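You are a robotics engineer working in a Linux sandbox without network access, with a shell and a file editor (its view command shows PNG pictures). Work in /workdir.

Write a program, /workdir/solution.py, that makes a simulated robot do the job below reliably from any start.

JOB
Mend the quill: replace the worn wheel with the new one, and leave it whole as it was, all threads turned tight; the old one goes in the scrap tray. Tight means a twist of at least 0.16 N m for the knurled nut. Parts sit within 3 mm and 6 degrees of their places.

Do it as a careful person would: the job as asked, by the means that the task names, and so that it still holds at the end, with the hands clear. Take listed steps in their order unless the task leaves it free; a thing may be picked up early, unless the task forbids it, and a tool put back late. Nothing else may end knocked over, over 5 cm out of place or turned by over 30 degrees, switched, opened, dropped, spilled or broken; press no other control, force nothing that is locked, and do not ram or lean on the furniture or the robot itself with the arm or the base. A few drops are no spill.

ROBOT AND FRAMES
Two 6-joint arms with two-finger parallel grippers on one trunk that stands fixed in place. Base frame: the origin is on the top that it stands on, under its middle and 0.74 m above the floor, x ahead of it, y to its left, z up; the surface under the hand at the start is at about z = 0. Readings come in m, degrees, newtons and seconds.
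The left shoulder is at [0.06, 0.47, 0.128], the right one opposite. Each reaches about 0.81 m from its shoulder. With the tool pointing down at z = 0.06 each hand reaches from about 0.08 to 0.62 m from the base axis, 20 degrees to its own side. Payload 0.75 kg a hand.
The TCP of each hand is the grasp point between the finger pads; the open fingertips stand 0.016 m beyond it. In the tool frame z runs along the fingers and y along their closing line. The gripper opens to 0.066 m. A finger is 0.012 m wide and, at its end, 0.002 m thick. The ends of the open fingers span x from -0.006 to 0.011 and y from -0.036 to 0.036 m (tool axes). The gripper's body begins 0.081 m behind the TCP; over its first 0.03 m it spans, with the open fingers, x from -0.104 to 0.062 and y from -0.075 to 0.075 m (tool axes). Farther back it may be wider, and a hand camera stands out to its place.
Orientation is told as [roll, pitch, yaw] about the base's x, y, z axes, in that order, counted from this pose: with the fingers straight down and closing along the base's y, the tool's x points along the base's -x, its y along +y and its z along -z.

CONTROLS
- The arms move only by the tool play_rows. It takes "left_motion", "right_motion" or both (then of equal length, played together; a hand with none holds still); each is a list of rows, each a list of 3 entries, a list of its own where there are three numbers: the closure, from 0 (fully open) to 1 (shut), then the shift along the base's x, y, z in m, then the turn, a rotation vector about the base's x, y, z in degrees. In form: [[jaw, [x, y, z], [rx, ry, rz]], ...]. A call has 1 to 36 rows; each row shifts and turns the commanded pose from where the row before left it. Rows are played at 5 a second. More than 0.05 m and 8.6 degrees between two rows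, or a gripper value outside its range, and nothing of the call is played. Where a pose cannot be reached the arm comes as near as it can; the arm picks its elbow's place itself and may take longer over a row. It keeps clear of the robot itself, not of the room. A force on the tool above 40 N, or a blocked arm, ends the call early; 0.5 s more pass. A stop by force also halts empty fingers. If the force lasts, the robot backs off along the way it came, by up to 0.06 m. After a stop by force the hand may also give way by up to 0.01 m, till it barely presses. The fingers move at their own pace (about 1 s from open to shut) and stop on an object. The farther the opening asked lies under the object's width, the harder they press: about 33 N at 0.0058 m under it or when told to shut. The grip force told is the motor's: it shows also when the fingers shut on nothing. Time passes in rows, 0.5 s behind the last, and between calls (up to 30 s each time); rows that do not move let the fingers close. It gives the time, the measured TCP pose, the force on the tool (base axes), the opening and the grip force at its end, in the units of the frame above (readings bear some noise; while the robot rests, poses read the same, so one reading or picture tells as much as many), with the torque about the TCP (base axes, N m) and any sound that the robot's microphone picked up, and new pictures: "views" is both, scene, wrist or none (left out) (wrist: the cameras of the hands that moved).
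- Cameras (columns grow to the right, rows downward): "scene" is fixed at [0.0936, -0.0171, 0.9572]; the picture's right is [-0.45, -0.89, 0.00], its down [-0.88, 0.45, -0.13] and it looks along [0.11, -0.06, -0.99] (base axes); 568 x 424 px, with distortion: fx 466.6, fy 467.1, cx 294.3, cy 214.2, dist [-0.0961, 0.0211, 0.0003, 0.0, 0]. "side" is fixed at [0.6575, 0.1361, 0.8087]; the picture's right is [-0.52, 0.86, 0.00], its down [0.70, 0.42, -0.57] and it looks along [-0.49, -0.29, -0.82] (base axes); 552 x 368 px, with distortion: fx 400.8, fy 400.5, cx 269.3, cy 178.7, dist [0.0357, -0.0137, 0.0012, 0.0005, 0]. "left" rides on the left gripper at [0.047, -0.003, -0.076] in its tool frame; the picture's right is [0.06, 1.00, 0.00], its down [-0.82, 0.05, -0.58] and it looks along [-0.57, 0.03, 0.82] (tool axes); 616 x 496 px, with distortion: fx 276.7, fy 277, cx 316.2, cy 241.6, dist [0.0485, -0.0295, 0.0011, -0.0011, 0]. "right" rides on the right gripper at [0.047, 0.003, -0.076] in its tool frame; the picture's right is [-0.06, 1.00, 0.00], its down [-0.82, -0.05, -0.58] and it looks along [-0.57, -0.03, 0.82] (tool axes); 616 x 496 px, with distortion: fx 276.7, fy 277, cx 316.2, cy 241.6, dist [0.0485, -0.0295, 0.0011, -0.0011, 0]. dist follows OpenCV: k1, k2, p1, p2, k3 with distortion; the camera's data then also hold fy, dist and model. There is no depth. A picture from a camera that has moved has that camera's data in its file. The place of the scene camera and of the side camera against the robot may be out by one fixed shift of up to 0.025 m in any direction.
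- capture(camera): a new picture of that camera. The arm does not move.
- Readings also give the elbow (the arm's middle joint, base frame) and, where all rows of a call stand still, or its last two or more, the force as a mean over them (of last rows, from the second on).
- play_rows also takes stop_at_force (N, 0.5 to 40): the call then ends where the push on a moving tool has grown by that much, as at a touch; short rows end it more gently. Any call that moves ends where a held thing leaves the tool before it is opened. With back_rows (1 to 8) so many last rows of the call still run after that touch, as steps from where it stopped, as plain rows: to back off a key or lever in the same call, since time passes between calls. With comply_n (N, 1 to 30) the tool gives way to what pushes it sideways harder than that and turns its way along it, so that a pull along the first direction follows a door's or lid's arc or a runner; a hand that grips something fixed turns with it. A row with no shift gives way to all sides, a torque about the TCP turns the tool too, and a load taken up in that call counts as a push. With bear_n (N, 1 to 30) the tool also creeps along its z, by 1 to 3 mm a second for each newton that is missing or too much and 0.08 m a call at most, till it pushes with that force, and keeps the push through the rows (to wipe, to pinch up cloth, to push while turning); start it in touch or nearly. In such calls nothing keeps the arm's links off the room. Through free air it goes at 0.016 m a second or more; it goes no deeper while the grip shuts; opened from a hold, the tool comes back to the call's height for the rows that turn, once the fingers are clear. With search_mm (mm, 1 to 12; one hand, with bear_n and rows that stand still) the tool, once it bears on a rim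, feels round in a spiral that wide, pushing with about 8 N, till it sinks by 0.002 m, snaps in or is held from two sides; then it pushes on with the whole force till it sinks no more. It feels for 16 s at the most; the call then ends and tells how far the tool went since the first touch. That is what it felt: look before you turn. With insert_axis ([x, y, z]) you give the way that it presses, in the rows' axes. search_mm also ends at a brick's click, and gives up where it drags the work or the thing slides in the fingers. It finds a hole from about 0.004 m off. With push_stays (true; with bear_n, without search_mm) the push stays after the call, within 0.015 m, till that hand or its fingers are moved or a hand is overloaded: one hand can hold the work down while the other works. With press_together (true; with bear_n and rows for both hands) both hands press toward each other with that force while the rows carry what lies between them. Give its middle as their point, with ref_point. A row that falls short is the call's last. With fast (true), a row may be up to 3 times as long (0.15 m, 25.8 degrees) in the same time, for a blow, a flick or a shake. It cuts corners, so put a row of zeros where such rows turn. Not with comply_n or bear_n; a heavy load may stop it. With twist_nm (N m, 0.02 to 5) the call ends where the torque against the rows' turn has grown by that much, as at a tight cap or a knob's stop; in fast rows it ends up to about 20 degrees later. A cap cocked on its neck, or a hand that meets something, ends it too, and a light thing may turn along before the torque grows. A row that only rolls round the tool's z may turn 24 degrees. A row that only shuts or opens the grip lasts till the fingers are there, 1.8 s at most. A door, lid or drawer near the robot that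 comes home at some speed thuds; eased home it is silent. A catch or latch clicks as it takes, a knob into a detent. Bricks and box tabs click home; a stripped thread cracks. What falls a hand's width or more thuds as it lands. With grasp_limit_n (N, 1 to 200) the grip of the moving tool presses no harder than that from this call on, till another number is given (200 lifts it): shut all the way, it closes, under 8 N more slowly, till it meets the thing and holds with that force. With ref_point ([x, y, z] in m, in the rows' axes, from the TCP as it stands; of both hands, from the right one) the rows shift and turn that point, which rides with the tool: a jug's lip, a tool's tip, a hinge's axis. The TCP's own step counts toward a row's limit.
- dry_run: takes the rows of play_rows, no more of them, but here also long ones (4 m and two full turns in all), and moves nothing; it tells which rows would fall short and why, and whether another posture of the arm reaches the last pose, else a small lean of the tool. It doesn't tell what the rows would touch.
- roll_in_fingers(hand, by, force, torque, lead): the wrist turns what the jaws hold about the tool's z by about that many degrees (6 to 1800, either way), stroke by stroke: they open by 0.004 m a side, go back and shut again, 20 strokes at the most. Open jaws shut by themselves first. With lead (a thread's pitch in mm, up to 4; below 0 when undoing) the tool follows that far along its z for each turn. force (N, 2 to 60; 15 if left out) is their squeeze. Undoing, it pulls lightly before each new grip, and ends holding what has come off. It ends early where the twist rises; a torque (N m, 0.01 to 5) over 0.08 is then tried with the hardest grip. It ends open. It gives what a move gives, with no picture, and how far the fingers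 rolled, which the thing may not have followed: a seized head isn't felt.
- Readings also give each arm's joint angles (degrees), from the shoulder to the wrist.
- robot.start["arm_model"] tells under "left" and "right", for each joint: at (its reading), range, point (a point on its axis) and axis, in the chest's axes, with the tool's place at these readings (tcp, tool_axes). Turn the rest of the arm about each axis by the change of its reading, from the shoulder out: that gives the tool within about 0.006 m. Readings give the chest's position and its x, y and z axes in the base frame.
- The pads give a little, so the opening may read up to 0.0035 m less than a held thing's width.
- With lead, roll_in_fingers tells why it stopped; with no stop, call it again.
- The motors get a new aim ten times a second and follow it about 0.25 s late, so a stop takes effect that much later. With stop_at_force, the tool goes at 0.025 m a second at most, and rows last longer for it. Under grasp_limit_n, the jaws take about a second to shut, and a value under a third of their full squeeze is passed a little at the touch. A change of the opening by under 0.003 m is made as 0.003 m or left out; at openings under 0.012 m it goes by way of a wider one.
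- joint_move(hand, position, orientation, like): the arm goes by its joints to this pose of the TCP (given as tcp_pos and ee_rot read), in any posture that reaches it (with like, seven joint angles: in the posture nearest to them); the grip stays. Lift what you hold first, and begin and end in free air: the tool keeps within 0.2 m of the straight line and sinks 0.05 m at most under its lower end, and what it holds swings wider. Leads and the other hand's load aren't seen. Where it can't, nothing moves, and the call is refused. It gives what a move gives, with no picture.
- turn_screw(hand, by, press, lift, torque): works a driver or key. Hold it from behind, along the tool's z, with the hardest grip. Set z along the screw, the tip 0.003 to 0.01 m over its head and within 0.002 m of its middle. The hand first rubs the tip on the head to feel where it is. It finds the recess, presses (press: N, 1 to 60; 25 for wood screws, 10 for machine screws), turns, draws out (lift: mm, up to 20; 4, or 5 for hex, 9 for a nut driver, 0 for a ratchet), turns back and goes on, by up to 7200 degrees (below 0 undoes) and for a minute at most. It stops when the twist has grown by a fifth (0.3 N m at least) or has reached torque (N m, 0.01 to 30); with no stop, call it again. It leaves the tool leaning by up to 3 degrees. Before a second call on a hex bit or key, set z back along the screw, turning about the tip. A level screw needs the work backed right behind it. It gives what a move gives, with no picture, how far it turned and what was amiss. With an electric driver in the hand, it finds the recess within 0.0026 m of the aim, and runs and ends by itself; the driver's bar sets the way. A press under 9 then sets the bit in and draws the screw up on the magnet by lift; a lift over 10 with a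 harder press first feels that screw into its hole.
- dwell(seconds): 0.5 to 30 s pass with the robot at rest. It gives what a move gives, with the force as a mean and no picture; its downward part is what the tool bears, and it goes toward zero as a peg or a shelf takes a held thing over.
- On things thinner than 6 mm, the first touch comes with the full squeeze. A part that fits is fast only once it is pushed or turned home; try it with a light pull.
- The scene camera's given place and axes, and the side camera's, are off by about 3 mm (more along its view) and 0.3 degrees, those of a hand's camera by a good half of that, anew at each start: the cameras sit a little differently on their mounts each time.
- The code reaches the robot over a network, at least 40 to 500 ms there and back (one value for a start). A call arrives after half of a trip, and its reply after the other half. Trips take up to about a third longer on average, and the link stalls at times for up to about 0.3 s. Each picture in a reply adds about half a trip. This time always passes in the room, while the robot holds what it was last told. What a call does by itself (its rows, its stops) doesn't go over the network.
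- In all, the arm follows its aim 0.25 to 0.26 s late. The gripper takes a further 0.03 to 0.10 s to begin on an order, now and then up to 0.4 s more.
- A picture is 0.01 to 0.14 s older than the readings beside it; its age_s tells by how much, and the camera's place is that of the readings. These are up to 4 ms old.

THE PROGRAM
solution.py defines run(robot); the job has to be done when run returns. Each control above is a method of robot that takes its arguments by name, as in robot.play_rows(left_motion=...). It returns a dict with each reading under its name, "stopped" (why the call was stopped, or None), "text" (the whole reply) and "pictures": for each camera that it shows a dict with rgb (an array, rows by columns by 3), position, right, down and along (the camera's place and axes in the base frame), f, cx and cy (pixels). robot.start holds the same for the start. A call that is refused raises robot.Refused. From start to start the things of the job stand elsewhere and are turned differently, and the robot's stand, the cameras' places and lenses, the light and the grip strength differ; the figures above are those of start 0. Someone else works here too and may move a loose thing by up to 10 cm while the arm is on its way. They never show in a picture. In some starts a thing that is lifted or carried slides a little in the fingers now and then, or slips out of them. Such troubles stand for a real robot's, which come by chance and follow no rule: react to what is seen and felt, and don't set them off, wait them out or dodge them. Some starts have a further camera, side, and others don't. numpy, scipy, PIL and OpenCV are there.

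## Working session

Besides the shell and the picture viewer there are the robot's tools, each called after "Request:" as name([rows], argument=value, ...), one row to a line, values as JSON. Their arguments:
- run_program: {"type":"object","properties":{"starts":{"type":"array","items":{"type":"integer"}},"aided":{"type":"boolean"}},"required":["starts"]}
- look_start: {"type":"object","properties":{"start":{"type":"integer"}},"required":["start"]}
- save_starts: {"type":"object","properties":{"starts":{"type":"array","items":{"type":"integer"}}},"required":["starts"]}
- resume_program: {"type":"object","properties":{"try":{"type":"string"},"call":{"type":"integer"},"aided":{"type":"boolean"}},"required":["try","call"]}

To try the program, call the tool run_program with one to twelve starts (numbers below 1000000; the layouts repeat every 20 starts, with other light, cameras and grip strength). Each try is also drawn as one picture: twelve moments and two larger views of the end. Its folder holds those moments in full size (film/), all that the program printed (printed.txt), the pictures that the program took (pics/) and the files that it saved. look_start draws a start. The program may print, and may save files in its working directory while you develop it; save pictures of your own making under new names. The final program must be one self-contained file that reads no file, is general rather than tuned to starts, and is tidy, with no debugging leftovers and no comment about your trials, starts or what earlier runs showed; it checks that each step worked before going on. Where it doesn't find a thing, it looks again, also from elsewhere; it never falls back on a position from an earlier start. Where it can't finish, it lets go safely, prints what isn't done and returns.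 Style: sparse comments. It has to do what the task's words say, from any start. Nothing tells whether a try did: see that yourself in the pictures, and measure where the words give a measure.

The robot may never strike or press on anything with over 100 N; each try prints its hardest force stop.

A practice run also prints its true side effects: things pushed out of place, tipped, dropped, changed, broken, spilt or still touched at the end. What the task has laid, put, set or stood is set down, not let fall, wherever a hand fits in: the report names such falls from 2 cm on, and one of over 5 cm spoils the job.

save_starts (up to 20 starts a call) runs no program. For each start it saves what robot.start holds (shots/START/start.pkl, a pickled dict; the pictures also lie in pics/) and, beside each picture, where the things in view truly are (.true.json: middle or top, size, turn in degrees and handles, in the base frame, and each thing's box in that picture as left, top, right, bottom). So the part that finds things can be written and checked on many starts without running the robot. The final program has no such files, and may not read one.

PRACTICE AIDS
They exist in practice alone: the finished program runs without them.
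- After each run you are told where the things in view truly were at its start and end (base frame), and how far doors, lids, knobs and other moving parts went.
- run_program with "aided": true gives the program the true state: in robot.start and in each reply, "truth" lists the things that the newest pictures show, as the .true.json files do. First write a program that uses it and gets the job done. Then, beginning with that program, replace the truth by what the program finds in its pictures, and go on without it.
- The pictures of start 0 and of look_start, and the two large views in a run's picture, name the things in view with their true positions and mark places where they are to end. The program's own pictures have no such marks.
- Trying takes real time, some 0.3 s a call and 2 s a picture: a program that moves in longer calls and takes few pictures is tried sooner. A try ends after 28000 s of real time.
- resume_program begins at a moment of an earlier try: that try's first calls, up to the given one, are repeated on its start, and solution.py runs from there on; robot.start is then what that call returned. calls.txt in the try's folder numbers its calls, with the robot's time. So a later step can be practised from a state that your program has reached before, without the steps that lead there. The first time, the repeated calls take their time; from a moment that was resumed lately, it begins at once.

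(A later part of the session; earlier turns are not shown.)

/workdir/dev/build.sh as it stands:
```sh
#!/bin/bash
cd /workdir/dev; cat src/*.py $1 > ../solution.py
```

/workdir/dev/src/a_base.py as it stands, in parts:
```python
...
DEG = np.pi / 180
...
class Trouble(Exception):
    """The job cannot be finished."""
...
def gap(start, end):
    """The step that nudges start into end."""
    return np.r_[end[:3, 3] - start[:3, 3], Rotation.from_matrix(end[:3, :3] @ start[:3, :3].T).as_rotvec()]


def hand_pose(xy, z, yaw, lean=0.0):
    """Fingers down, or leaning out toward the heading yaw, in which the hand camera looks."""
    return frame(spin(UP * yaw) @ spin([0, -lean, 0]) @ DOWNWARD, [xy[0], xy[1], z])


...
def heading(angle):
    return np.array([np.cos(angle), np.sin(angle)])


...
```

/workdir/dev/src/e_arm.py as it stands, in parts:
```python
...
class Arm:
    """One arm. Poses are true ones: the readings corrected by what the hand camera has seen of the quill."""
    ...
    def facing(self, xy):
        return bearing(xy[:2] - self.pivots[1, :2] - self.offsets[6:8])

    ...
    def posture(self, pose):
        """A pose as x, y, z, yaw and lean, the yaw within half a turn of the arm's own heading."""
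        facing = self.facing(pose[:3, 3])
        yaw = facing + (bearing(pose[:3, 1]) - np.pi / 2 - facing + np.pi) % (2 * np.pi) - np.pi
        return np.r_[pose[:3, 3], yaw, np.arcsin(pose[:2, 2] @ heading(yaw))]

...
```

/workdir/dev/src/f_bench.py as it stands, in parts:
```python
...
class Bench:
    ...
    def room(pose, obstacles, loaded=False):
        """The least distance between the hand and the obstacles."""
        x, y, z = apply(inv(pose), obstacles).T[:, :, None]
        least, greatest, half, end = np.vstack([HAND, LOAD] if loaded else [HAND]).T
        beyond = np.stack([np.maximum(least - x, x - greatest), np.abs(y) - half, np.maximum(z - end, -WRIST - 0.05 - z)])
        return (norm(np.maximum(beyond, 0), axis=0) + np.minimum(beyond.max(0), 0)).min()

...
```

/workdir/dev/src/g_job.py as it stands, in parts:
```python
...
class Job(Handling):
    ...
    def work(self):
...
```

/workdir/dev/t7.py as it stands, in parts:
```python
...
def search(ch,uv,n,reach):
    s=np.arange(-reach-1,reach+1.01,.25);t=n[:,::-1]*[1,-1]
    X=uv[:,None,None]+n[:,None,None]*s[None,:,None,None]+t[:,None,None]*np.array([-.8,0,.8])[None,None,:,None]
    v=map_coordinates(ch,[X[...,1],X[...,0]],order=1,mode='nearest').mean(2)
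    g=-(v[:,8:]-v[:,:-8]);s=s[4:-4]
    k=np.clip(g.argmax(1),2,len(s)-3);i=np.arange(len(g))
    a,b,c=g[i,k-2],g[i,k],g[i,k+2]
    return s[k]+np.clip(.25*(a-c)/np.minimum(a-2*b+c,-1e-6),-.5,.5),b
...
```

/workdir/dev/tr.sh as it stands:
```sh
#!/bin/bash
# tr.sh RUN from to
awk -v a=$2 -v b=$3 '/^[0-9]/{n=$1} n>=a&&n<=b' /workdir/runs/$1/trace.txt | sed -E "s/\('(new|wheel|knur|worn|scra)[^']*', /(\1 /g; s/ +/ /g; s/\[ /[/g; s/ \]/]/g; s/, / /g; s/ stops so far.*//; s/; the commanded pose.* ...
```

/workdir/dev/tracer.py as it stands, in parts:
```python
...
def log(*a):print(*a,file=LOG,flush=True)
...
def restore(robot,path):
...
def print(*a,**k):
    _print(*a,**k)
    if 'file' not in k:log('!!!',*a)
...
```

```bash
cd /workdir; bash dev/tr.sh 028_start74 273 304 200 | cut -c1-230; echo ......; bash dev/tr.sh 028_start74 352 380 230
```

```text
273 t389 l check.inspect.sight.look tcp [3.1 -3.5 184.4] yaw -61 tilt [0.4 -0.6] F [1.1 1. -7.2] Tz 0.04 op 0.052 0.0 
 truth [(new [0.265 0.1 0.092] 0) (wheel [0.265 0.1 0.113] 0) (knur [-0.039 0.168 0.008] 180) (worn [0.397 -0.16 0.02] 0) (scra [0.402 -0.158 0.013] 0)]
 learn surprise [0.09 -1.92 0.08 0.55 0.04 -0.08]
 sight True
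 fit flange moved [0.57 -0.02 -2.41 0. -0. 0.] share 0.50
 inspect flange -0.002414695560582686
=== checkpoint fit_on_nut_273 call 273
274 t390 l fit_on.fetch.locate.grip tcp [3.4 -3.5 185.1] yaw -61 tilt [0.5 -0.7] F [0.6 -2.5 -4.4] Tz -0.02 op 0.066 0.0 
275 t396 l fetch.locate.travel.move tcp [-284.5 50. 181.] yaw -218 tilt [-1.2 2.9] F [0.9 -0.9 4.1] Tz -0.01 op 0.066 0.0 
 travel miss [2.58 0.05 5.99 2.9 1.17 0.16]
276 t397 l fit_on.fetch.locate.look tcp [-284.7 50.3 180.3] yaw -218 tilt [-1.2 2.9] F [0.2 -1.7 4.6] Tz 0.03 op 0.066 0.1 
 truth [(new [0.265 0.1 0.092] 0) (wheel [0.265 0.1 0.113] 0) (knur [-0.039 0.168 0.008] 180) (worn [0.397 -0.16 0.02] 0) (scra [0.402 -0.158 0.013] 0)]
277 t400 l fetch.locate.travel.move tcp [-293.4 86.2 180.6] yaw -128 tilt [1.7 0.5] F [-2.2 -9.7 4.] Tz -0.03 op 0.066 0.0 
 travel miss [-2.16 1.05 5.56 0.47 -1.66 -0.21]
278 t401 l fit_on.fetch.locate.look tcp [-293.3 86.6 180.3] yaw -128 tilt [1.7 0.5] F [-3. -9. 3.6] Tz 0.0 op 0.066 0.0 
 truth [(new [0.265 0.1 0.092] 0) (wheel [0.265 0.1 0.113] 0) (knur [-0.039 0.168 0.008] 180) (worn [0.397 -0.16 0.02] 0) (scra [0.402 -0.158 0.013] 0)]
279 t406 l fetch.locate.travel.move tcp [-332.2 61.6 172.8] yaw 2 tilt [1.6 1.4] F [3.8 9. -3.6] Tz -0.03 op 0.066 0.0 
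 travel miss [-0.51 -3.05 -2.19 1.44 -1.61 0.06]
280 t407 l fit_on.fetch.locate.look tcp [-332.7 61.5 172.8] yaw 2 tilt [1.6 1.4] F [3.9 9.2 -5.3] Tz -0.05 op 0.066 0.0 
 truth [(new [0.265 0.1 0.092] 0) (wheel [0.265 0.1 0.113] 0) (knur [-0.039 0.168 0.008] 180) (worn [0.397 -0.16 0.02] 0) (scra [0.402 -0.158 0.013] 0)]
 lie nut mid [-306.9 65.4 7.7] axis [-0. 0.01 -1.] tilt 180 score 2.40
 way_to [-133. -35.]
281 t410 l fit_on.fetch.pick.grip tcp [-332.9 61. 173.2] yaw 2 tilt [1.5 1.4] F [2.6 8.4 -3.6] Tz 0.03 op 0.054 0.1 
282 t414 l fetch.pick.travel.move tcp [-321.7 53.9 296.5] yaw -85 tilt [-2.4 21.8] F [4.7 13.4 -9.2] Tz 0.05 op 0.054 0.1 
 travel miss [-8.9 -5.24 210.25 -11.97 4.79 47.89]
283 t415 l fit_on.fetch.pick.look tcp [-321.6 53.8 296.7] yaw -85 tilt [-2.4 21.8] F [3.4 12.4 -8.8] Tz 0.1 op 0.054 0.0 
 truth [(new [0.265 0.1 0.092] 0) (wheel [0.265 0.1 0.113] 0) (knur [-0.039 0.168 0.008] 180) (worn [0.397 -0.16 0.02] 0) (scra [0.402 -0.158 0.013] 0)]
 lie nut mid [-307.3 67.6 7.9] axis [0.03 0. -1.] tilt 178 score 2.42
284 t417 l fetch.pick.travel.move tcp [-321.8 53.7 296.8] yaw -85 tilt [-2.4 21.8] F [3. 10.1 -6.8] Tz 0.1 op 0.054 0.1 
 travel miss [-8.74 -7.73 256.16 -11.98 4.8 47.9]
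285 t417 l fit_on.fetch.pick.look tcp [-321.8 53.6 296.9] yaw -85 tilt [-2.4 21.8] F [3. 10.1 -5.9] Tz 0.07 op 0.054 0.1 
 truth [(new [0.265 0.1 0.092] 0) (wheel [0.265 0.1 0.113] 0) (knur [-0.039 0.168 0.008] 180) (worn [0.397 -0.16 0.02] 0) (scra [0.402 -0.158 0.013] 0)]
 lie nut mid [-307.5 67. 7.8] axis [0.04 -0.01 -1.] tilt 178 score 2.44
286 t419 l pick.take.come_round.settle tcp [-321.9 53.5 296.9] yaw -85 tilt [-2.3 21.7] F [0. -2.2 3.1] Tz -0.01 op 0.054 0.1 
287 t420 l pick.take.come_round.settle tcp [-322. 53.5 296.8] yaw -85 tilt [-2.3 21.8] F [-0.4 -0.7 2.9] Tz -0.01 op 0.054 0.0 
288 t422 l pick.take.come_round.settle tcp [-277.8 143.1 108.2] yaw -102 tilt [9.8 34.6] F [0.2 -1.2 3.8] Tz 0.02 op 0.054 0.0 
289 t423 l pick.take.come_round.settle tcp [-316.6 74.7 24.4] yaw -116 tilt [14. 29.1] F [3.6 10.2 3.] Tz 0.05 op 0.054 0.1 
290 t425 l take.come_round.lower.move tcp [-314.7 61.3 18.9] yaw -133 tilt [22.4 24.5] F [5.7 12.9 5.] Tz 0.16 op 0.0539 0.1 
291 t426 l take.come_round.lower.move tcp [-314.6 60.9 18.6] yaw -134 tilt [22.7 23.8] F [-6.4 -10.6 2.5] Tz 0.06 op 0.0537 0.0 
292 t427 l take.come_round.lower.move tcp [-314.4 60.7 18.6] yaw -134 tilt [22.8 23.5] F [-3.6 -4.7 4.] Tz 0.17 op 0.0541 0.0 
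293 t428 l take.come_round.lower.move tcp [-314.5 60.7 18.5] yaw -134 tilt [22.8 23.4] F [-4.1 -5.5 7.4] Tz 0.18 op 0.0541 0.0 
294 t428 l take.come_round.lower.relax tcp [-314.6 62. 19.2] yaw -134 tilt [22.8 23.8] F [2.9 4.9 -2.4] Tz -0.07 op 0.054 0.2 
 lower left 0.6
295 t430 l fetch.pick.take.settle tcp [-314.8 61.1 18.8] yaw -134 tilt [22.7 23.5] F [2.5 8.4 8.1] Tz -0.03 op 0.0537 0.0 
296 t431 l fetch.pick.take.settle tcp [-314.9 61. 18.7] yaw -134 tilt [22.7 23.6] F [0.4 10. 12.5] Tz -0.19 op 0.0536 0.1 
297 t432 l fetch.pick.take.settle tcp [-315.3 60.6 18.3] yaw -133 tilt [22.3 23.9] F [0.3 11.9 18.5] Tz -0.18 op 0.0534 0.1 
298 t432 l pick.take.close_on.relax tcp [-315.3 60.5 18.4] yaw -133 tilt [22.2 24.] F [-0.4 5.7 7.4] Tz -0.03 op 0.0535 0.0 
299 t434 l pick.take.close_on.grip tcp [-313.2 58.6 18.6] yaw -133 tilt [22.3 23.8] F [0.5 2.4 7.3] Tz -0.11 op 0.0307 33.2 
300 t435 l fetch.pick.lift.move tcp [-312.6 59. 52.3] yaw -133 tilt [22.2 24.4] foot [-305.9 66.3 49.2] ax [0.8 1.2] F [0.4 1.6 -7.1] Tz -0.03 op 0.0307 33.4 
301 t437 l fetch.put_aside.travel.move tcp [-314.3 55.7 146.4] yaw -132 tilt [22.1 24.5] F [0. -1.1 -0.6] Tz 0.05 op 0.0 26.1 stopped in row 4 (left hand): the held thing left the tool
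!!! Trying again: the nut slipped out of the fingers
=== checkpoint recover_nut_301 call 301
302 t439 l recover.clear_hands.grip tcp [-314.3 55.7 146.4] yaw -132 tilt [22.1 24.5] F [0.3 1.2 -1.1] Tz 0.01 op 0.066 0.1 
303 t440 l recover.clear_hands.lift.move tcp [-313.7 56.4 170.] yaw -132 tilt [22.7 25.5] F [0.3 -0.4 -6.9] Tz 0.0 op 0.066 0.0 
304 t441 l check.inspect.travel.move tcp [-314.1 56.9 179.6] yaw -132 tilt [23. 25.4] F [-0.1 0.5 -6.3] Tz 0.02 op 0.066 0.1 
......
352 t491 l recover.locate.look tcp [-305.8 20.5 276.6] yaw -130 tilt [17.5 15.9] F [-1.8 1.4 0.8] Tz -0.17 op 0.066 0.0 
 truth [(new [0.265 0.1 0.092] 0) (wheel [0.265 0.1 0.113] 0) (knur [-0.051 0.185 0.008] 180) (worn [0.397 -0.16 0.02] 0) (scra [0.402 -0.158 0.013] 0)]
 lie nut mid [-60.8 16.2 26.7] axis [0.83 -0.02 0.55] tilt 56 score 1.60
=== checkpoint fit_on_nut_352 call 352
353 t494 l fit_on.fetch.locate.grip tcp [-305.8 20.5 276.6] yaw -130 tilt [17.5 15.9] F [-0.7 1.9 0.] Tz -0.19 op 0.066 0.0 
354 t495 l fetch.locate.travel.move tcp [-305.8 20.5 276.6] yaw -130 tilt [17.5 15.9] F [-0.7 1.2 0.5] Tz -0.19 op 0.066 0.1 
355 t496 l fetch.locate.travel.move tcp [-305.6 20.6 277.1] yaw -130 tilt [17.5 15.9] F [-1.1 1.3 0.2] Tz -0.18 op 0.066 0.0 
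 travel miss [-269.79 3.41 102.05 7.82 -23.87 47.35]
356 t497 l fit_on.fetch.locate.look tcp [-305.6 20.6 277.1] yaw -130 tilt [17.5 15.9] F [-0.7 0.9 0.4] Tz -0.16 op 0.066 0.1 
 truth [(new [0.265 0.1 0.092] 0) (wheel [0.265 0.1 0.113] 0) (knur [-0.051 0.185 0.008] 180) (worn [0.397 -0.16 0.02] 0) (scra [0.402 -0.158 0.013] 0)]
357 t498 l fetch.locate.travel.move tcp [-305.6 20.6 277.1] yaw -130 tilt [17.5 15.9] F [-0.5 1.9 0.5] Tz -0.18 op 0.066 0.1 
358 t499 l fetch.locate.travel.move tcp [-305.6 20.6 277.1] yaw -130 tilt [17.5 15.9] F [-1.6 1.5 0.] Tz -0.17 op 0.066 0.0 
 travel miss [-235.31 -18.7 102.05 24.51 -7.43 -60.93]
359 t500 l fit_on.fetch.locate.look tcp [-305.7 20.5 277.] yaw -130 tilt [17.5 15.9] F [-0.2 1.7 0.7] Tz -0.16 op 0.066 0.0 
 truth [(new [0.265 0.1 0.092] 0) (wheel [0.265 0.1 0.113] 0) (knur [-0.051 0.185 0.008] 180) (worn [0.397 -0.16 0.02] 0) (scra [0.402 -0.158 0.013] 0)]
360 t501 l fetch.locate.travel.move tcp [-305.7 20.5 277.] yaw -130 tilt [17.5 15.9] F [-1.1 1.6 0.3] Tz -0.17 op 0.066 0.1 
361 t502 l fetch.locate.travel.move tcp [-305.7 20.5 277.] yaw -130 tilt [17.5 15.9] F [0. 1.1 0.3] Tz -0.17 op 0.066 0.0 
 travel miss [-226.38 21.19 102.05 28.65 22.5 -168.09]
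362 t503 l fit_on.fetch.locate.look tcp [-305.7 20.5 277.] yaw -130 tilt [17.5 15.9] F [-1.1 1.5 -0.9] Tz -0.15 op 0.066 0.1 
 truth [(new [0.265 0.1 0.092] 0) (wheel [0.265 0.1 0.113] 0) (knur [-0.051 0.185 0.008] 180) (worn [0.397 -0.16 0.02] 0) (scra [0.402 -0.158 0.013] 0)]
 lie nut mid [-57. 16.1 22.2] axis [0.84 -0.01 0.55] tilt 57 score 1.59
 way_to [-2. 25.]
363 t506 l fit_on.fetch.pick.grip tcp [-305.7 20.5 276.9] yaw -130 tilt [17.5 15.9] F [0.4 3.5 -0.5] Tz -0.18 op 0.054 0.0 
364 t507 l fetch.pick.travel.move tcp [-305.7 20.5 276.9] yaw -130 tilt [17.5 15.9] F [0.3 3.7 -1.1] Tz -0.2 op 0.054 0.2 
365 t508 l fetch.pick.travel.move tcp [-305.6 20.5 277.] yaw -130 tilt [17.5 15.9] F [0.3 3.4 -0.8] Tz -0.21 op 0.054 0.0 
 travel miss [-251.24 4.47 174.67 56.49 20.66 -117.15]
366 t509 l fit_on.fetch.pick.look tcp [-305.6 20.6 276.9] yaw -130 tilt [17.5 15.9] F [-0.1 2.4 -0.8] Tz -0.2 op 0.054 0.1 
 truth [(new [0.265 0.1 0.092] 0) (wheel [0.265 0.1 0.113] 0) (knur [-0.051 0.185 0.008] 180) (worn [0.397 -0.16 0.02] 0) (scra [0.402 -0.158 0.013] 0)]
 lie nut mid [-57.6 16.4 22.3] axis [0.84 -0.02 0.54] tilt 57 score 1.56
367 t510 l fetch.pick.travel.move tcp [-305.6 20.6 276.9] yaw -130 tilt [17.5 16.] F [-1.5 3.7 -1.1] Tz -0.21 op 0.054 0.0 
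368 t511 l fetch.pick.travel.move tcp [-305.6 20.7 277.] yaw -130 tilt [17.5 16.] F [0.3 2.4 -0.5] Tz -0.2 op 0.054 0.1 
 travel miss [-250.76 4.32 206.68 56.58 20.78 -117.2]
369 t512 l fit_on.fetch.pick.look tcp [-305.6 20.7 276.9] yaw -130 tilt [17.5 16.] F [0.2 2.6 -1.] Tz -0.15 op 0.054 0.0 
 truth [(new [0.265 0.1 0.092] 0) (wheel [0.265 0.1 0.113] 0) (knur [-0.051 0.185 0.008] 180) (worn [0.397 -0.16 0.02] 0) (scra [0.402 -0.158 0.013] 0)]
 lie nut mid [-58. 16.4 22.6] axis [0.84 -0.01 0.55] tilt 57 score 1.58
370 t513 l pick.take.come_round.settle tcp [-305.5 20.6 276.8] yaw -130 tilt [17.5 16.] F [0.6 3.3 -0.2] Tz -0.14 op 0.054 0.0 
371 t514 l pick.take.come_round.settle tcp [-305.5 20.6 276.8] yaw -130 tilt [17.5 16.] F [0.7 3.3 0.1] Tz -0.14 op 0.054 0.0 
372 t515 l pick.take.come_round.settle tcp [-305.5 20.6 276.8] yaw -130 tilt [17.5 16.] F [-0.1 2.5 -0.6] Tz -0.17 op 0.054 0.1 
373 t516 l pick.take.come_round.settle tcp [-305.5 20.6 276.8] yaw -130 tilt [17.5 16.] F [-0.4 3.5 -0.3] Tz -0.19 op 0.054 0.0 
374 t517 l take.come_round.lower.move tcp [-305.5 20.6 276.7] yaw -130 tilt [17.6 16.1] F [0.6 1.9 -0.5] Tz -0.14 op 0.054 0.0 
375 t519 l take.come_round.lower.move tcp [-305.5 20.6 276.7] yaw -130 tilt [17.6 16.1] F [0.7 2.3 -0.6] Tz -0.19 op 0.054 0.1 
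376 t520 l take.come_round.lower.move tcp [-305.5 20.6 276.7] yaw -130 tilt [17.6 16.1] F [0.6 2.7 -1.1] Tz -0.14 op 0.054 0.1 
377 t521 l take.come_round.lower.move tcp [-305.8 21.1 276.6] yaw -130 tilt [17.5 15.7] F [-5.8 -16.1 8.] Tz 0.02 op 0.054 0.2 
378 t522 l take.come_round.lower.relax tcp [-332.5 27.6 285.4] yaw -144 tilt [18.1 16.] F [7.4 13.3 -9.8] Tz 0.0 op 0.054 0.1 
 lower left 241.8
!!! Trying again: the fingers met something above the nut
=== checkpoint recover_nut_378 call 378
=== checkpoint fit_on_nut_378 call 378
379 t524 l fit_on.fetch.locate.grip tcp [-332.5 27.8 285.8] yaw -144 tilt [18.2 16.1] F [6.4 13.6 -9.8] Tz -0.03 op 0.066 0.0 
380 t527 l fetch.locate.travel.move tcp [-34.8 16.4 162.8] yaw -167 tilt [-0.7 1.1] F [-3.7 6.6 -0.9] Tz 0.0 op 0.066 0.0 
 travel miss [-2.14 -5.27 -12.19 1.08 0.74 -0.27]
```

```bash
cd /workdir; sed -n '281,290p;348,358p' runs/028_start74/calls.txt | cut -c1-400; bash dev/tr.sh 028_start74 304 352 130 | grep -v truth | cut -c1-150
```

```text
281 410.3 s play_rows
282 414.1 s play_rows
283 414.9 s play_rows
284 416.6 s play_rows
285 417.4 s play_rows
286 419.0 s play_rows
287 419.9 s play_rows
288 421.8 s play_rows
289 423.2 s play_rows
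290 425.1 s play_rows
348 487.9 s play_rows
349 488.7 s play_rows
350 489.7 s play_rows
351 490.6 s play_rows
352 491.4 s play_rows
353 494.5 s play_rows
354 495.3 s play_rows
355 496.2 s play_rows
356 497.1 s play_rows
357 498.0 s play_rows
358 499.0 s play_rows
304 t441 l check.inspect.travel.move tcp [-314.1 56.9 179.6] yaw -132 tilt [23. 25.4] F [-0.1 0.5 -6.3] Tz 0.02 op 0.066 0.1 
305 t443 l check.inspect.travel.move tcp [-300.2 20.9 277.9] yaw -130 tilt [17.3 16.] F [4.6 14.7 -9.3] Tz -0.12 op 0.066 0.0 
 travel miss [-300.2 20.86 97.89 25.06 -5.85 -67.1]
306 t444 l check.inspect.sight.look tcp [-300.2 20.8 278.1] yaw -130 tilt [17.3 16.] F [2.9 11.5 -6.] Tz -0.05 op 0.066 0.1 
 learn surprise [-5.6 0.46 -1.62 0.27 -0.34 -0.05]
 sight True
 fit nut moved [0.04 0.24 0.82 -0. -0. -0.] share 0.27
307 t445 l check.inspect.travel.move tcp [-304.7 21.9 277.7] yaw -130 tilt [17.4 16.] F [2.7 9.7 -6.5] Tz -0.11 op 0.066 0.2 
308 t446 l check.inspect.travel.move tcp [-304.7 21.8 277.7] yaw -130 tilt [17.4 16.] F [2.8 10.1 -5.2] Tz -0.08 op 0.066 0.1 
 travel miss [-304.74 21.8 97.74 28.09 3.33 -106.5]
309 t446 l check.inspect.sight.look tcp [-304.7 21.8 277.8] yaw -130 tilt [17.4 15.9] F [2.3 8.8 -5.4] Tz -0.11 op 0.066 0.0 
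 learn surprise [-1.16 -0.5 -1.51 0.16 -0.29 -0.01]
 sight True
 fit nut moved [-0.02 0.02 -0.43 0. -0. -0.] share 0.21
 inspect nut None
310 t447 l views.park.travel.move tcp [-305. 21.7 277.6] yaw -130 tilt [17.5 16.] F [1.9 8.6 -4.9] Tz -0.13 op 0.066 0.1 
311 t448 l views.park.travel.move tcp [-305.1 21.5 277.5] yaw -130 tilt [17.5 16.] F [1.4 8.3 -4.3] Tz -0.15 op 0.066 0.1 
 travel miss [-427. -353.98 27.48 29. 8.91 -126.91]
312 capture
 changes []
 notice nut False [0.]
313 t450 l recover.locate.grip tcp [-305.1 21.4 277.6] yaw -130 tilt [17.5 16.] F [1.7 8.1 -4.3] Tz -0.15 op 0.066 0.1 
314 t451 l recover.locate.travel.move tcp [-305.1 21.3 277.6] yaw -130 tilt [17.5 16.] F [1. 7.8 -3.6] Tz -0.17 op 0.066 0.0 
315 t452 l recover.locate.travel.move tcp [-305.1 21.3 277.6] yaw -130 tilt [17.5 16.] F [1.1 7.5 -3.1] Tz -0.2 op 0.066 0.2 
 travel miss [-389.14 14.59 102.6 10.42 -22.47 34.59]
316 t453 l recover.locate.look tcp [-305.1 21.2 277.6] yaw -130 tilt [17.5 16.] F [0.5 6.5 -3.4] Tz -0.2 op 0.066 0.0 
317 t454 l recover.locate.travel.move tcp [-305.2 21.2 277.6] yaw -130 tilt [17.5 16.] F [2. 6.2 -1.7] Tz -0.15 op 0.066 0.1 
318 t455 l recover.locate.travel.move tcp [-305.2 21.2 277.6] yaw -130 tilt [17.5 15.9] F [2.2 5.9 -1.8] Tz -0.13 op 0.066 0.1 
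 travel miss [-358.48 -2.85 102.58 23.79 -8.74 -54.12]
319 t455 l recover.locate.look tcp [-305.2 21.1 277.6] yaw -130 tilt [17.5 15.9] F [0.9 6.1 -2.3] Tz -0.19 op 0.066 0.1 
320 t456 l recover.locate.travel.move tcp [-305.2 21.1 277.6] yaw -130 tilt [17.5 15.9] F [1.2 5.3 -2.3] Tz -0.21 op 0.066 0.0 
321 t457 l recover.locate.travel.move tcp [-305.2 21.1 277.6] yaw -130 tilt [17.5 15.9] F [0.8 5.5 -2.3] Tz -0.16 op 0.066 0.0 
 travel miss [-351.08 41.76 102.58 -26.26 -26.11 171.18]
322 t458 l recover.locate.look tcp [-305.3 21.1 277.6] yaw -130 tilt [17.5 15.9] F [-0.1 5.4 -2.6] Tz -0.19 op 0.066 0.1 
 lie nut mid [97.6 -23.6 31.] axis [0.75 -0.14 -0.65] tilt 130 score 1.25
323 t461 l recover.locate.grip tcp [-305.3 21. 277.6] yaw -130 tilt [17.5 15.9] F [0.6 5.2 -0.7] Tz -0.18 op 0.066 0.0 
324 t462 l recover.locate.travel.move tcp [-305.3 21. 277.6] yaw -130 tilt [17.5 15.9] F [1.1 5.2 -1.] Tz -0.19 op 0.066 0.2 
325 t463 l recover.locate.travel.move tcp [-305.4 21. 277.6] yaw -130 tilt [17.5 15.9] F [-0.6 3.6 -1.2] Tz -0.15 op 0.066 0.0 
 travel miss [-371.72 -28.74 102.57 10.67 -22.32 33.07]
326 t464 l recover.locate.look tcp [-305.5 21. 277.2] yaw -130 tilt [17.5 15.9] F [-0.1 3.5 -1.4] Tz -0.18 op 0.066 0.0 
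327 t465 l recover.locate.travel.move tcp [-305.5 21. 277.2] yaw -130 tilt [17.5 15.9] F [1. 3.3 -1.2] Tz -0.18 op 0.066 0.0 
328 t466 l recover.locate.travel.move tcp [-305.5 21. 277.2] yaw -130 tilt [17.5 15.9] F [1.2 3.6 -0.8] Tz -0.13 op 0.066 0.0 
 travel miss [-340.56 -45.33 102.16 23.94 -8.47 -55.62]
329 t467 l recover.locate.look tcp [-305.5 21. 277.1] yaw -130 tilt [17.5 15.9] F [-0.4 3.5 0.2] Tz -0.16 op 0.066 0.0 
330 t468 l recover.locate.travel.move tcp [-305.4 20.9 277.1] yaw -130 tilt [17.5 15.9] F [-0.8 3.6 -2.] Tz -0.2 op 0.066 0.1 
331 t468 l recover.locate.travel.move tcp [-305.4 20.9 277.1] yaw -130 tilt [17.5 15.9] F [1.2 3.3 -0.1] Tz -0.18 op 0.066 0.1 
 travel miss [-323.97 -14.21 102.07 29.26 13.97 -143.67]
332 t469 l recover.locate.look tcp [-305.5 20.9 277.1] yaw -130 tilt [17.5 15.9] F [0.5 3.2 -0.1] Tz -0.16 op 0.066 0.1 
 lie nut mid [41.6 11.2 17.] axis [0.51 -0.68 0.53] tilt 58 score 0.88
333 t472 l recover.locate.grip tcp [-305.6 20.8 277.1] yaw -130 tilt [17.5 15.9] F [-1.1 3. -0.6] Tz -0.18 op 0.066 0.0 
334 t473 l recover.locate.travel.move tcp [-305.6 20.8 277.] yaw -130 tilt [17.5 15.9] F [-0.6 3.1 0.] Tz -0.16 op 0.066 0.1 
335 t474 l recover.locate.travel.move tcp [-305.6 20.8 277.] yaw -130 tilt [17.5 15.9] F [-0.8 2.7 0.1] Tz -0.23 op 0.066 0.1 
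 travel miss [-329.9 -45.02 101.95 9.99 -22.72 36.46]
336 t475 l recover.locate.look tcp [-305.6 20.8 277.] yaw -130 tilt [17.5 15.9] F [-0.4 3.5 -0.3] Tz -0.21 op 0.066 0.1 
337 t476 l recover.locate.travel.move tcp [-305.7 20.8 276.9] yaw -130 tilt [17.5 15.9] F [-0.6 2.4 -0.1] Tz -0.19 op 0.066 0.0 
338 t477 l recover.locate.travel.move tcp [-305.7 20.7 276.9] yaw -130 tilt [17.5 15.9] F [-0.3 2. 0.1] Tz -0.15 op 0.066 0.1 
 travel miss [-291.91 -60.14 101.94 25.6 -5.09 -71.8]
339 t478 l recover.locate.look tcp [-305.7 20.7 276.8] yaw -130 tilt [17.5 15.9] F [-0.3 3. 0.4] Tz -0.19 op 0.066 0.1 
340 t479 l recover.locate.travel.move tcp [-305.7 20.7 276.8] yaw -130 tilt [17.5 15.9] F [-0.5 2.8 0.5] Tz -0.18 op 0.066 0.0 
341 t480 l recover.locate.travel.move tcp [-305.7 20.7 276.8] yaw -130 tilt [17.5 15.9] F [0.5 3.5 -0.2] Tz -0.18 op 0.066 0.1 
 travel miss [-290.83 -19.2 101.84 -27.04 -25.88 173.1]
342 t480 l recover.locate.look tcp [-305.7 20.7 276.8] yaw -130 tilt [17.5 15.9] F [0. 1.2 0.7] Tz -0.16 op 0.066 0.1 
 lie nut mid [-32.2 60. 16.4] axis [0.19 -0.98 0.02] tilt 89 score 0.61
343 t483 l recover.locate.grip tcp [-305.7 20.6 276.8] yaw -130 tilt [17.5 15.9] F [-0.2 2.1 0.2] Tz -0.19 op 0.066 0.0 
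344 t484 l recover.locate.travel.move tcp [-305.7 20.6 276.7] yaw -130 tilt [17.5 15.9] F [-1.1 2.5 0.7] Tz -0.21 op 0.066 0.1 
345 t485 l recover.locate.travel.move tcp [-305.7 20.6 276.7] yaw -130 tilt [17.5 15.9] F [-0.4 3. -0.6] Tz -0.22 op 0.066 0.0 
 travel miss [-288.1 -24.65 101.75 8.65 -23.45 43.34]
346 t486 l recover.locate.look tcp [-305.7 20.6 276.7] yaw -130 tilt [17.5 15.9] F [0.2 1.8 0.1] Tz -0.15 op 0.066 0.0 
347 t487 l recover.locate.travel.move tcp [-305.7 20.6 276.7] yaw -130 tilt [17.5 15.9] F [-1.5 2. -0.2] Tz -0.16 op 0.066 0.0 
348 t488 l recover.locate.travel.move tcp [-305.7 20.6 276.7] yaw -130 tilt [17.5 15.9] F [-0.5 1.6 0.2] Tz -0.17 op 0.066 0.1 
 travel miss [-252.11 -44.19 101.75 24.93 -6.56 -64.93]
349 t489 l recover.locate.look tcp [-305.7 20.6 276.7] yaw -130 tilt [17.5 15.9] F [-0.8 1.6 0.9] Tz -0.15 op 0.066 0.2 
350 t490 l recover.locate.travel.move tcp [-305.8 20.6 276.7] yaw -130 tilt [17.5 15.9] F [-0.5 2.7 1.1] Tz -0.22 op 0.066 0.2 
351 t491 l recover.locate.travel.move tcp [-305.8 20.6 276.6] yaw -130 tilt [17.5 15.9] F [-0.8 1.3 -0.4] Tz -0.14 op 0.066 0.0 
 travel miss [-246.15 -3.69 101.64 28.44 24.05 -172.18]
352 t491 l recover.locate.look tcp [-305.8 20.5 276.6] yaw -130 tilt [17.5 15.9] F [-1.8 1.4 0.8] Tz -0.17 op 0.066 0.0 
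 lie nut mid [-60.8 16.2 26.7] axis [0.83 -0.02 0.55] tilt 56 score 1.60
=== checkpoint fit_on_nut_352 call 352
```

```bash
cd /workdir/dev
cat > x.py <<'F'
def main(robot):
    J=restore(robot,'/workdir/runs/028_start74/ck_fit_on_nut_273.pkl')
    _c=Arm.call
    def c(self,name,**k):
        rows=k.get(self.side+'_motion')
        if rows and len(rows)>2:
            d=self.robot.dry_run(**{self.side+'_motion':rows})
            log('DRY',{k:v for k,v in d.items() if k!='pictures' and k!='truth'})
        r=_c(self,name,**k)
        log('TEXT',len(rows),r['text'][:700].replace('\n',' | '))
        if NCALL[0]>=288:raise Trouble('end')
        return r
    Arm.call=c
    try:J.work()
    except Trouble as e:print(e)
F
./build.sh "tracer.py x.py"
```

```text
(no output)
```

Request:
resume_program(try="runs/028_start74", call=273, aided=true)

```text
start 74: the program ran to its end; ended at 422 s after 23 calls; force stops 0; side effects: none; picture: runs/029_start74/film.png
truly, at the start (base frame, m): new wheel middle [0.297, 0.291, 0.016], turned -51.0 degrees; wheel flange middle [0.265, 0.1, 0.113], turned -90.0 degrees; knurled nut middle [0.265, 0.1, 0.126], turned -90.0 degrees; worn wheel middle [0.265, 0.1, 0.092], turned -90.0 degrees; scrap tray top [0.401, -0.159, 0.004], turned -66.0 degrees; scrap tray middle [0.401, -0.159, 0.013], turned -66.0 degrees; leaflet middle [0.557, 0.215, 0.133], turned -78.0 degrees
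truly, at the end (base frame, m): new wheel middle [0.265, 0.1, 0.092], turned -75.0 degrees; wheel flange middle [0.265, 0.1, 0.113], turned -90.0 degrees; knurled nut middle [-0.039, 0.168, 0.008], turned 123.0 degrees; worn wheel middle [0.397, -0.16, 0.02], turned -132.0 degrees; scrap tray top [0.402, -0.158, 0.004], turned -65.0 degrees; tape measure middle [0.64, -0.37, 0.033], turned -120.0 degrees; scrap tray middle [0.402, -0.158, 0.013], turned -65.0 degrees; torch middle [0.63, -0.78, 0.022], turned -78.0 degrees
end
```

```bash
cd /workdir; grep -v truth runs/029_start74/trace.txt | grep -A3 '^DRY\|^28[2468]' | grep '^DRY\|^TEXT\|^2' | cut -c1-620 | sed -E 's/left_tcp_pos.*//' | tail -22
```

```text
277 t400 l locate.travel.move.c                   tcp [-292.7   86.   180.4] yaw -129 tilt [1.7 0.4] F [ -2.8 -10.8   4.5] Tz -0.03 op 0.066 0.1 
TEXT 12 time_s: 400.4 | 
DRY {'stopped': None, 'text': 'every row is in reach', 'every row is in reach': ''}
279 t406 l locate.travel.move.c                   tcp [-332.2   62.5  172.6] yaw 2 tilt [1.5 1.3] F [ 4.5  8.1 -2.5] Tz 0.0 op 0.066 0.0 
TEXT 21 time_s: 406.4 | 
DRY {'stopped': None, 'text': "left hand would fall short: row 15, 16, 17, 18, 19 (row 15: the arm would meet the robot's body; short by 0.01 m and 7.0 degrees; another posture of the arm reaches the last pose)", 'left hand would fall short': "row 15, 16, 17, 18, 19 (row 15: the arm would meet the robot's body; short by 0.01 m and 7.0 degrees; another posture of the arm reaches the last pose)"}
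282 t415 l pick.travel.move.c                     tcp [-321.2   54.7  297.2] yaw -85 tilt [-3.  21.7] F [ 3.9 13.  -8.2] Tz 0.07 op 0.054 0.0 
TEXT 26 time_s: 414.7 | 
283 t416 l fetch.pick.look.c                      tcp [-321.9   54.3  297.2] yaw -85 tilt [-2.8 21.8] F [ 3.4 12.8 -9.3] Tz 0.07 op 0.054 0.1 
DRY {'stopped': None, 'text': "left hand would fall short: row 1, 2, 3, 4 (row 1: the arm would meet the robot's body; short by 0.013 m and 6.0 degrees; another posture of the arm reaches the last pose)", 'left hand would fall short': "row 1, 2, 3, 4 (row 1: the arm would meet the robot's body; short by 0.013 m and 6.0 degrees; another posture of the arm reaches the last pose)"}
284 t418 l pick.travel.move.c                     tcp [-322.1   53.6  297.5] yaw -85 tilt [-2.8 21.7] F [ 3.1 12.1 -9.2] Tz 0.08 op 0.054 0.0 
TEXT 12 time_s: 417.5 | 
285 t418 l fetch.pick.look.c                      tcp [-322.2   53.2  297.4] yaw -85 tilt [-2.6 21.7] F [ 2.6 12.5 -8. ] Tz 0.06 op 0.054 0.0 
DRY {'stopped': None, 'text': "left hand would fall short: row 1, 2, 3, 4, 5 (row 1: the arm would meet the robot's body; short by 0.041 m and 5.0 degrees; another posture of the arm reaches the last pose)", 'left hand would fall short': "row 1, 2, 3, 4, 5 (row 1: the arm would meet the robot's body; short by 0.041 m and 5.0 degrees; another posture of the arm reaches the last pose)"}
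286 t420 l take.come_round.settle.c               tcp [-322.4   53.1  297.6] yaw -85 tilt [-2.5 21.6] F [ 3.  11.  -7.5] Tz 0.04 op 0.054 0.1 
TEXT 6 time_s: 420.0 | 
DRY {'stopped': None, 'text': "left hand would fall short: row 1, 2, 3, 4, 5 (row 1: the arm would meet the robot's body; short by 0.042 m and 5.0 degrees; another posture of the arm reaches the last pose)", 'left hand would fall short': "row 1, 2, 3, 4, 5 (row 1: the arm would meet the robot's body; short by 0.042 m and 5.0 degrees; another posture of the arm reaches the last pose)"}
287 t421 l take.come_round.settle.c               tcp [-322.4   53.1  297.6] yaw -85 tilt [-2.5 21.6] F [ 2.6  9.4 -6.1] Tz 0.03 op 0.054 0.0 
TEXT 6 time_s: 421.1 | 
DRY {'stopped': None, 'text': "left hand would fall short: row 1, 2, 3, 4, 5 (row 1: the arm would meet the robot's body; short by 0.042 m and 5.0 degrees; another posture of the arm reaches the last pose)", 'left hand would fall short': "row 1, 2, 3, 4, 5 (row 1: the arm would meet the robot's body; short by 0.042 m and 5.0 degrees; another posture of the arm reaches the last pose)"}
288 t422 l take.come_round.settle.c               tcp [-322.4   53.1  297.6] yaw -85 tilt [-2.5 21.6] F [-0.6 -2.1  3.2] Tz 0.01 op 0.054 0.1 
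TEXT 6 time_s: 422.0 | 
```

View /workdir/runs/029_start74/film.png

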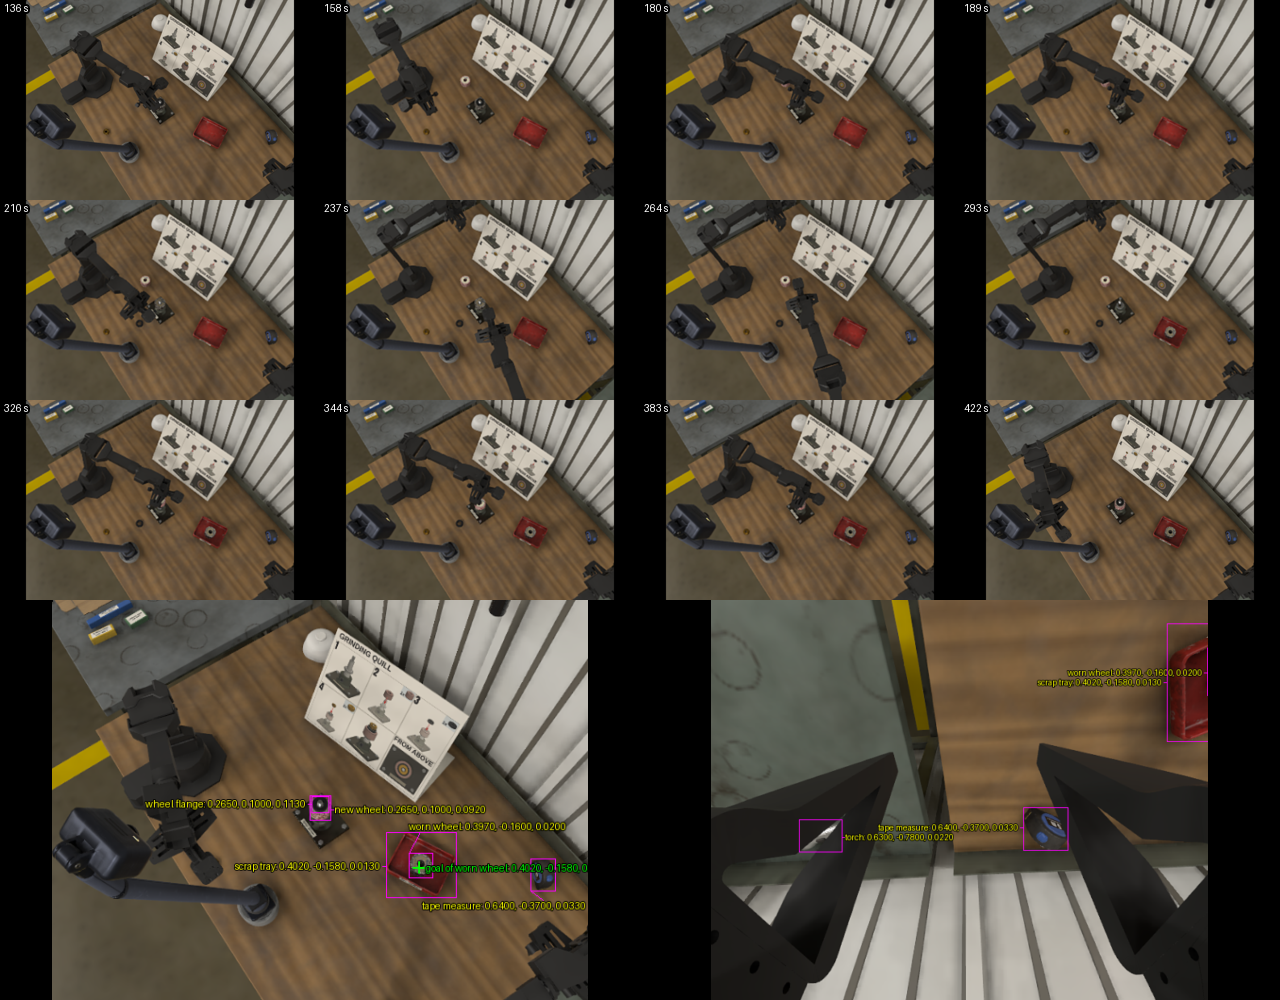

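```bash
cd /workdir; grep -v truth runs/029_start74/trace.txt | grep -A1 '^282' | tail -1 | cut -c1-900; cd dev
cat > x.py <<'F'
def main(robot):
    J=Job(robot);A=J.arms[0]
    def dry(poses):
        steps=[gap(a,b) for a,b in zip([A.read]+poses,poses)]
        rows=[[0,s[:3].tolist(),(s[3:]/DEG).tolist()] for s in steps]
        return robot.dry_run(left_motion=rows)['text']
    import re
    mast=np.array([[0,0,z] for z in np.arange(0,.6,.01)])
    p0=A.posture(A.read)
    for z in (.03,.18,.28):
      for b in (30,60,90,110):
        for turn,lean in ((0,0),(90,0),(-90,0),(150,0),(0,-35),(0,35),(90,-35),(-90,-35)):
            e=heading(b*DEG);f=A.facing(e*.15);yaw=f+turn*DEG
            way=[hand_pose(e*.3,z,A.facing(e*.3),0),hand_pose(e*.3,z,yaw,lean*DEG)]+[hand_pose(e*r,z,yaw,lean*DEG) for r in np.arange(.29,.02,-.01)]
            try:t=dry(way)
            except robot.Refused as x:t='REF '+str(x)
            m=re.search(r'\(row (\d+): ([^;)]*)',t)
            if m:
                k=int(m.group(1))-1;P=way[k]
                log(z,b,turn,lean,'row',k,'r %.0f'%(norm(P[:2,3])*1e3),'room %.0f'%(J.room(P,mast)*1e3),m.group(2))
            else:log(z,b,turn,lean,t[:80])
F
./build.sh "tracer.py x.py"
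```

```text
TEXT 26 time_s: 414.7 | left_tcp_pos: [-0.0583, 0.1567, 0.297] | left_ee_rot: [-5.5, 22.4, -91.0] | left_force: [3.9, 13.0, -8.2] | left_wrist_torque: [-0.3, 0.14, 0.07] | left_opening: 0.054 | left_finger_force: 0.0 | left_joint angles: [104.5, 9.9, 0.0, 67.1, 12.5, 123.1, 19.5] | left_elbow: [0.0321, 0.3629, 0.4129] | left hand out of reach, approached as far as the arm can: row 15 (row 15: the arm would meet the robot's body; short by 0.011 m and 7.0 degrees) | right_tcp_pos: [0.3925, -0.5026, 0.2519] | right_ee_rot: [2.4, -3.8, -3.0] | right_force: [-0.2, -0.2, -0.6] | right_wrist_torque: [-0.01, -0.03, 0.02] | right_opening: 0.066 | right_finger_force: 0.0 | right_joint angles: [-7.2, -7.1, 0.0, 93.7, 2.7, 89.8, -4.3] | right_e
```

Request:
run_program(starts=[74], aided=true)

```text
start 74: the program ran to its end; ended at 14 s after 96 calls; force stops 0; side effects: none; picture: runs/030_start74/film.png
truly, at the start (base frame, m): new wheel middle [0.297, 0.291, 0.016], turned -51.0 degrees; wheel flange middle [0.265, 0.1, 0.113], turned -90.0 degrees; knurled nut middle [0.265, 0.1, 0.126], turned -90.0 degrees; worn wheel middle [0.265, 0.1, 0.092], turned -90.0 degrees; scrap tray top [0.401, -0.159, 0.004], turned -66.0 degrees; scrap tray middle [0.401, -0.159, 0.013], turned -66.0 degrees; leaflet middle [0.557, 0.215, 0.133], turned -78.0 degrees
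truly, at the end (base frame, m): new wheel middle [0.297, 0.291, 0.016], turned -51.0 degrees; wheel flange middle [0.265, 0.1, 0.113], turned -90.0 degrees; knurled nut middle [0.265, 0.1, 0.126], turned -90.0 degrees; worn wheel middle [0.265, 0.1, 0.092], turned -90.0 degrees; scrap tray top [0.401, -0.159, 0.004], turned -66.0 degrees; scrap tray middle [0.401, -0.159, 0.013], turned -66.0 degrees; leaflet middle [0.557, 0.215, 0.133], turned -78.0 degrees
```

```bash
cd /workdir; sed -E "s/the arm would meet the robot's body/BODY/" runs/030_start74/trace.txt | grep -v '^ ' | cut -c1-70 | awk '{printf "%s%s",$0,(NR%2?"   ||  ":"\n")}'; grep -l "out of reach" runs/*/trace.txt | wc -l; grep -h "out of reach" runs/*/trace.txt | head -3 | cut -c1-300
```

```text
0.03 30 0 0 row 22 r 90 room 10 BODY   ||  0.03 30 90 0 row 24 r 70 room -4 BODY
0.03 30 -90 0 row 20 r 110 room -32 BODY   ||  0.03 30 150 0 row 23 r 80 room -9 BODY
0.03 30 0 -35 row 20 r 110 room 28 BODY   ||  0.03 30 0 35 row 22 r 90 room 10 BODY
0.03 30 90 -35 row 24 r 70 room 46 BODY   ||  0.03 30 -90 -35 row 15 r 160 room -20 BODY
0.03 60 0 0 row 24 r 70 room -37 BODY   ||  0.03 60 90 0 row 22 r 90 room 1 BODY
0.03 60 -90 0 row 22 r 90 room 1 BODY   ||  0.03 60 150 0 row 24 r 70 room -0 BODY
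0.03 60 0 -35 row 20 r 110 room -16 BODY   ||  0.03 60 0 35 row 24 r 70 room 12 BODY
0.03 60 90 -35 row 22 r 90 room 41 BODY   ||  0.03 60 -90 -35 row 19 r 120 room 26 BODY
0.03 90 0 0 row 19 r 120 room -17 BODY   ||  0.03 90 90 0 row 1 r 300 room 220 BODY
0.03 90 -90 0 row 22 r 90 room 13 BODY   ||  0.03 90 150 0 row 1 r 300 room 198 BODY
0.03 90 0 -35 row 13 r 180 room -42 BODY   ||  0.03 90 0 35 row 1 r 300 room 248 BODY
0.03 90 90 -35 row 1 r 300 room 220 BODY   ||  0.03 90 -90 -35 row 22 r 90 room 16 BODY
0.03 110 0 0 row 21 r 100 room -13 BODY   ||  0.03 110 90 0 row 23 r 80 room -13 BODY
0.03 110 -90 0 row 22 r 90 room -5 BODY   ||  0.03 110 150 0 row 22 r 90 room 9 BODY
0.03 110 0 -35 row 18 r 130 room 6 BODY   ||  0.03 110 0 35 row 24 r 70 room 8 BODY
0.03 110 90 -35 row 19 r 120 room 19 BODY   ||  0.03 110 -90 -35 row 23 r 80 room 37 BODY
0.18 30 0 0 row 27 r 40 room -37 BODY   ||  0.18 30 90 0 every row is in reach
0.18 30 -90 0 row 25 r 60 room -55 BODY   ||  0.18 30 150 0 row 28 r 30 room -47 BODY
0.18 30 0 -35 row 3 r 280 room 188 the arm would meet the other arm   ||  0.18 30 0 35 row 28 r 30 room -23 BODY
0.18 30 90 -35 every row is in reach   ||  0.18 30 -90 -35 row 18 r 130 room -31 BODY
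0.18 60 0 0 row 27 r 40 room -53 BODY   ||  0.18 60 90 0 row 28 r 30 room -50 BODY
0.18 60 -90 0 row 26 r 50 room -33 BODY   ||  0.18 60 150 0 every row is in reach
0.18 60 0 -35 row 23 r 80 room -32 BODY   ||  0.18 60 0 35 row 28 r 30 room -14 BODY
0.18 60 90 -35 every row is in reach   ||  0.18 60 -90 -35 row 23 r 80 room -8 BODY
0.18 90 0 0 row 28 r 30 room -69 BODY   ||  0.18 90 90 0 row 25 r 60 room -16 BODY
0.18 90 -90 0 row 25 r 60 room -16 BODY   ||  0.18 90 150 0 row 26 r 50 room -32 BODY
0.18 90 0 -35 row 14 r 170 room -44 BODY   ||  0.18 90 0 35 every row is in reach
0.18 90 90 -35 row 26 r 50 room -12 BODY   ||  0.18 90 -90 -35 row 23 r 80 room 8 BODY
0.18 110 0 0 row 18 r 130 room 6 BODY   ||  0.18 110 90 0 row 22 r 90 room -5 BODY
0.18 110 -90 0 row 22 r 90 room -5 BODY   ||  0.18 110 150 0 row 25 r 60 room -19 BODY
0.18 110 0 -35 row 16 r 150 room 19 BODY   ||  0.18 110 0 35 every row is in reach
0.18 110 90 -35 row 24 r 70 room -20 BODY   ||  0.18 110 -90 -35 row 24 r 70 room 28 BODY
0.28 30 0 0 every row is in reach   ||  0.28 30 90 0 every row is in reach
0.28 30 -90 0 row 28 r 30 room -65 BODY   ||  0.28 30 150 0 every row is in reach
0.28 30 0 -35 row 1 r 300 room 207 joint 5 at its end (1 is at the sho   ||  0.28 30 0 35 every row is in reach
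0.28 30 90 -35 every row is in reach   ||  0.28 30 -90 -35 row 20 r 110 room -37 BODY
0.28 60 0 0 every row is in reach   ||  0.28 60 90 0 every row is in reach
0.28 60 -90 0 row 27 r 40 room -41 BODY   ||  0.28 60 150 0 every row is in reach
0.28 60 0 -35 row 2 r 290 room 81 joint 5 at its end (1 is at the shou   ||  0.28 60 0 35 every row is in reach
0.28 60 90 -35 every row is in reach   ||  0.28 60 -90 -35 row 26 r 50 room -22 BODY
0.28 90 0 0 every row is in reach   ||  0.28 90 90 0 every row is in reach
0.28 90 -90 0 every row is in reach   ||  0.28 90 150 0 every row is in reach
0.28 90 0 -35 row 2 r 290 room 31 joint 5 at its end (1 is at the shou   ||  0.28 90 0 35 every row is in reach
0.28 90 90 -35 every row is in reach   ||  0.28 90 -90 -35 row 24 r 70 room 6 BODY
0.28 110 0 0 row 19 r 120 room -0 BODY   ||  0.28 110 90 0 row 25 r 60 room -28 BODY
0.28 110 -90 0 row 25 r 60 room -28 BODY   ||  0.28 110 150 0 every row is in reach
0.28 110 0 -35 row 2 r 290 room 106 joint 5 at its end (1 is at the sh   ||  0.28 110 0 35 every row is in reach
0.28 110 90 -35 every row is in reach   ||  0.28 110 -90 -35 row 23 r 80 room 37 BODY
1
TEXT 26 time_s: 414.7 | left_tcp_pos: [-0.0583, 0.1567, 0.297] | left_ee_rot: [-5.5, 22.4, -91.0] | left_force: [3.9, 13.0, -8.2] | left_wrist_torque: [-0.3, 0.14, 0.07] | left_opening: 0.054 | left_finger_force: 0.0 | left_joint angles: [104.5, 9.9, 0.0, 67.1, 12.5, 123.1, 19.5] | left_elbow: [0.03
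TEXT 12 time_s: 417.5 | left_tcp_pos: [-0.0592, 0.1556, 0.2972] | left_ee_rot: [-5.4, 22.3, -91.5] | left_force: [3.1, 12.1, -9.2] | left_wrist_torque: [-0.25, 0.14, 0.08] | left_opening: 0.054 | left_finger_force: 0.0 | left_joint angles: [104.7, 10.1, 0.0, 66.8, 12.3, 123.2, 19.1] | left_elbow: [0
TEXT 6 time_s: 420.0 | left_tcp_pos: [-0.0594, 0.1551, 0.2973] | left_ee_rot: [-5.2, 22.2, -91.6] | left_force: [3.0, 11.0, -7.5] | left_wrist_torque: [-0.25, 0.15, 0.04] | left_opening: 0.054 | left_finger_force: 0.1 | left_joint angles: [104.8, 10.3, 0.0, 66.5, 12.1, 123.3, 19.1] | left_elbow: [0.
```

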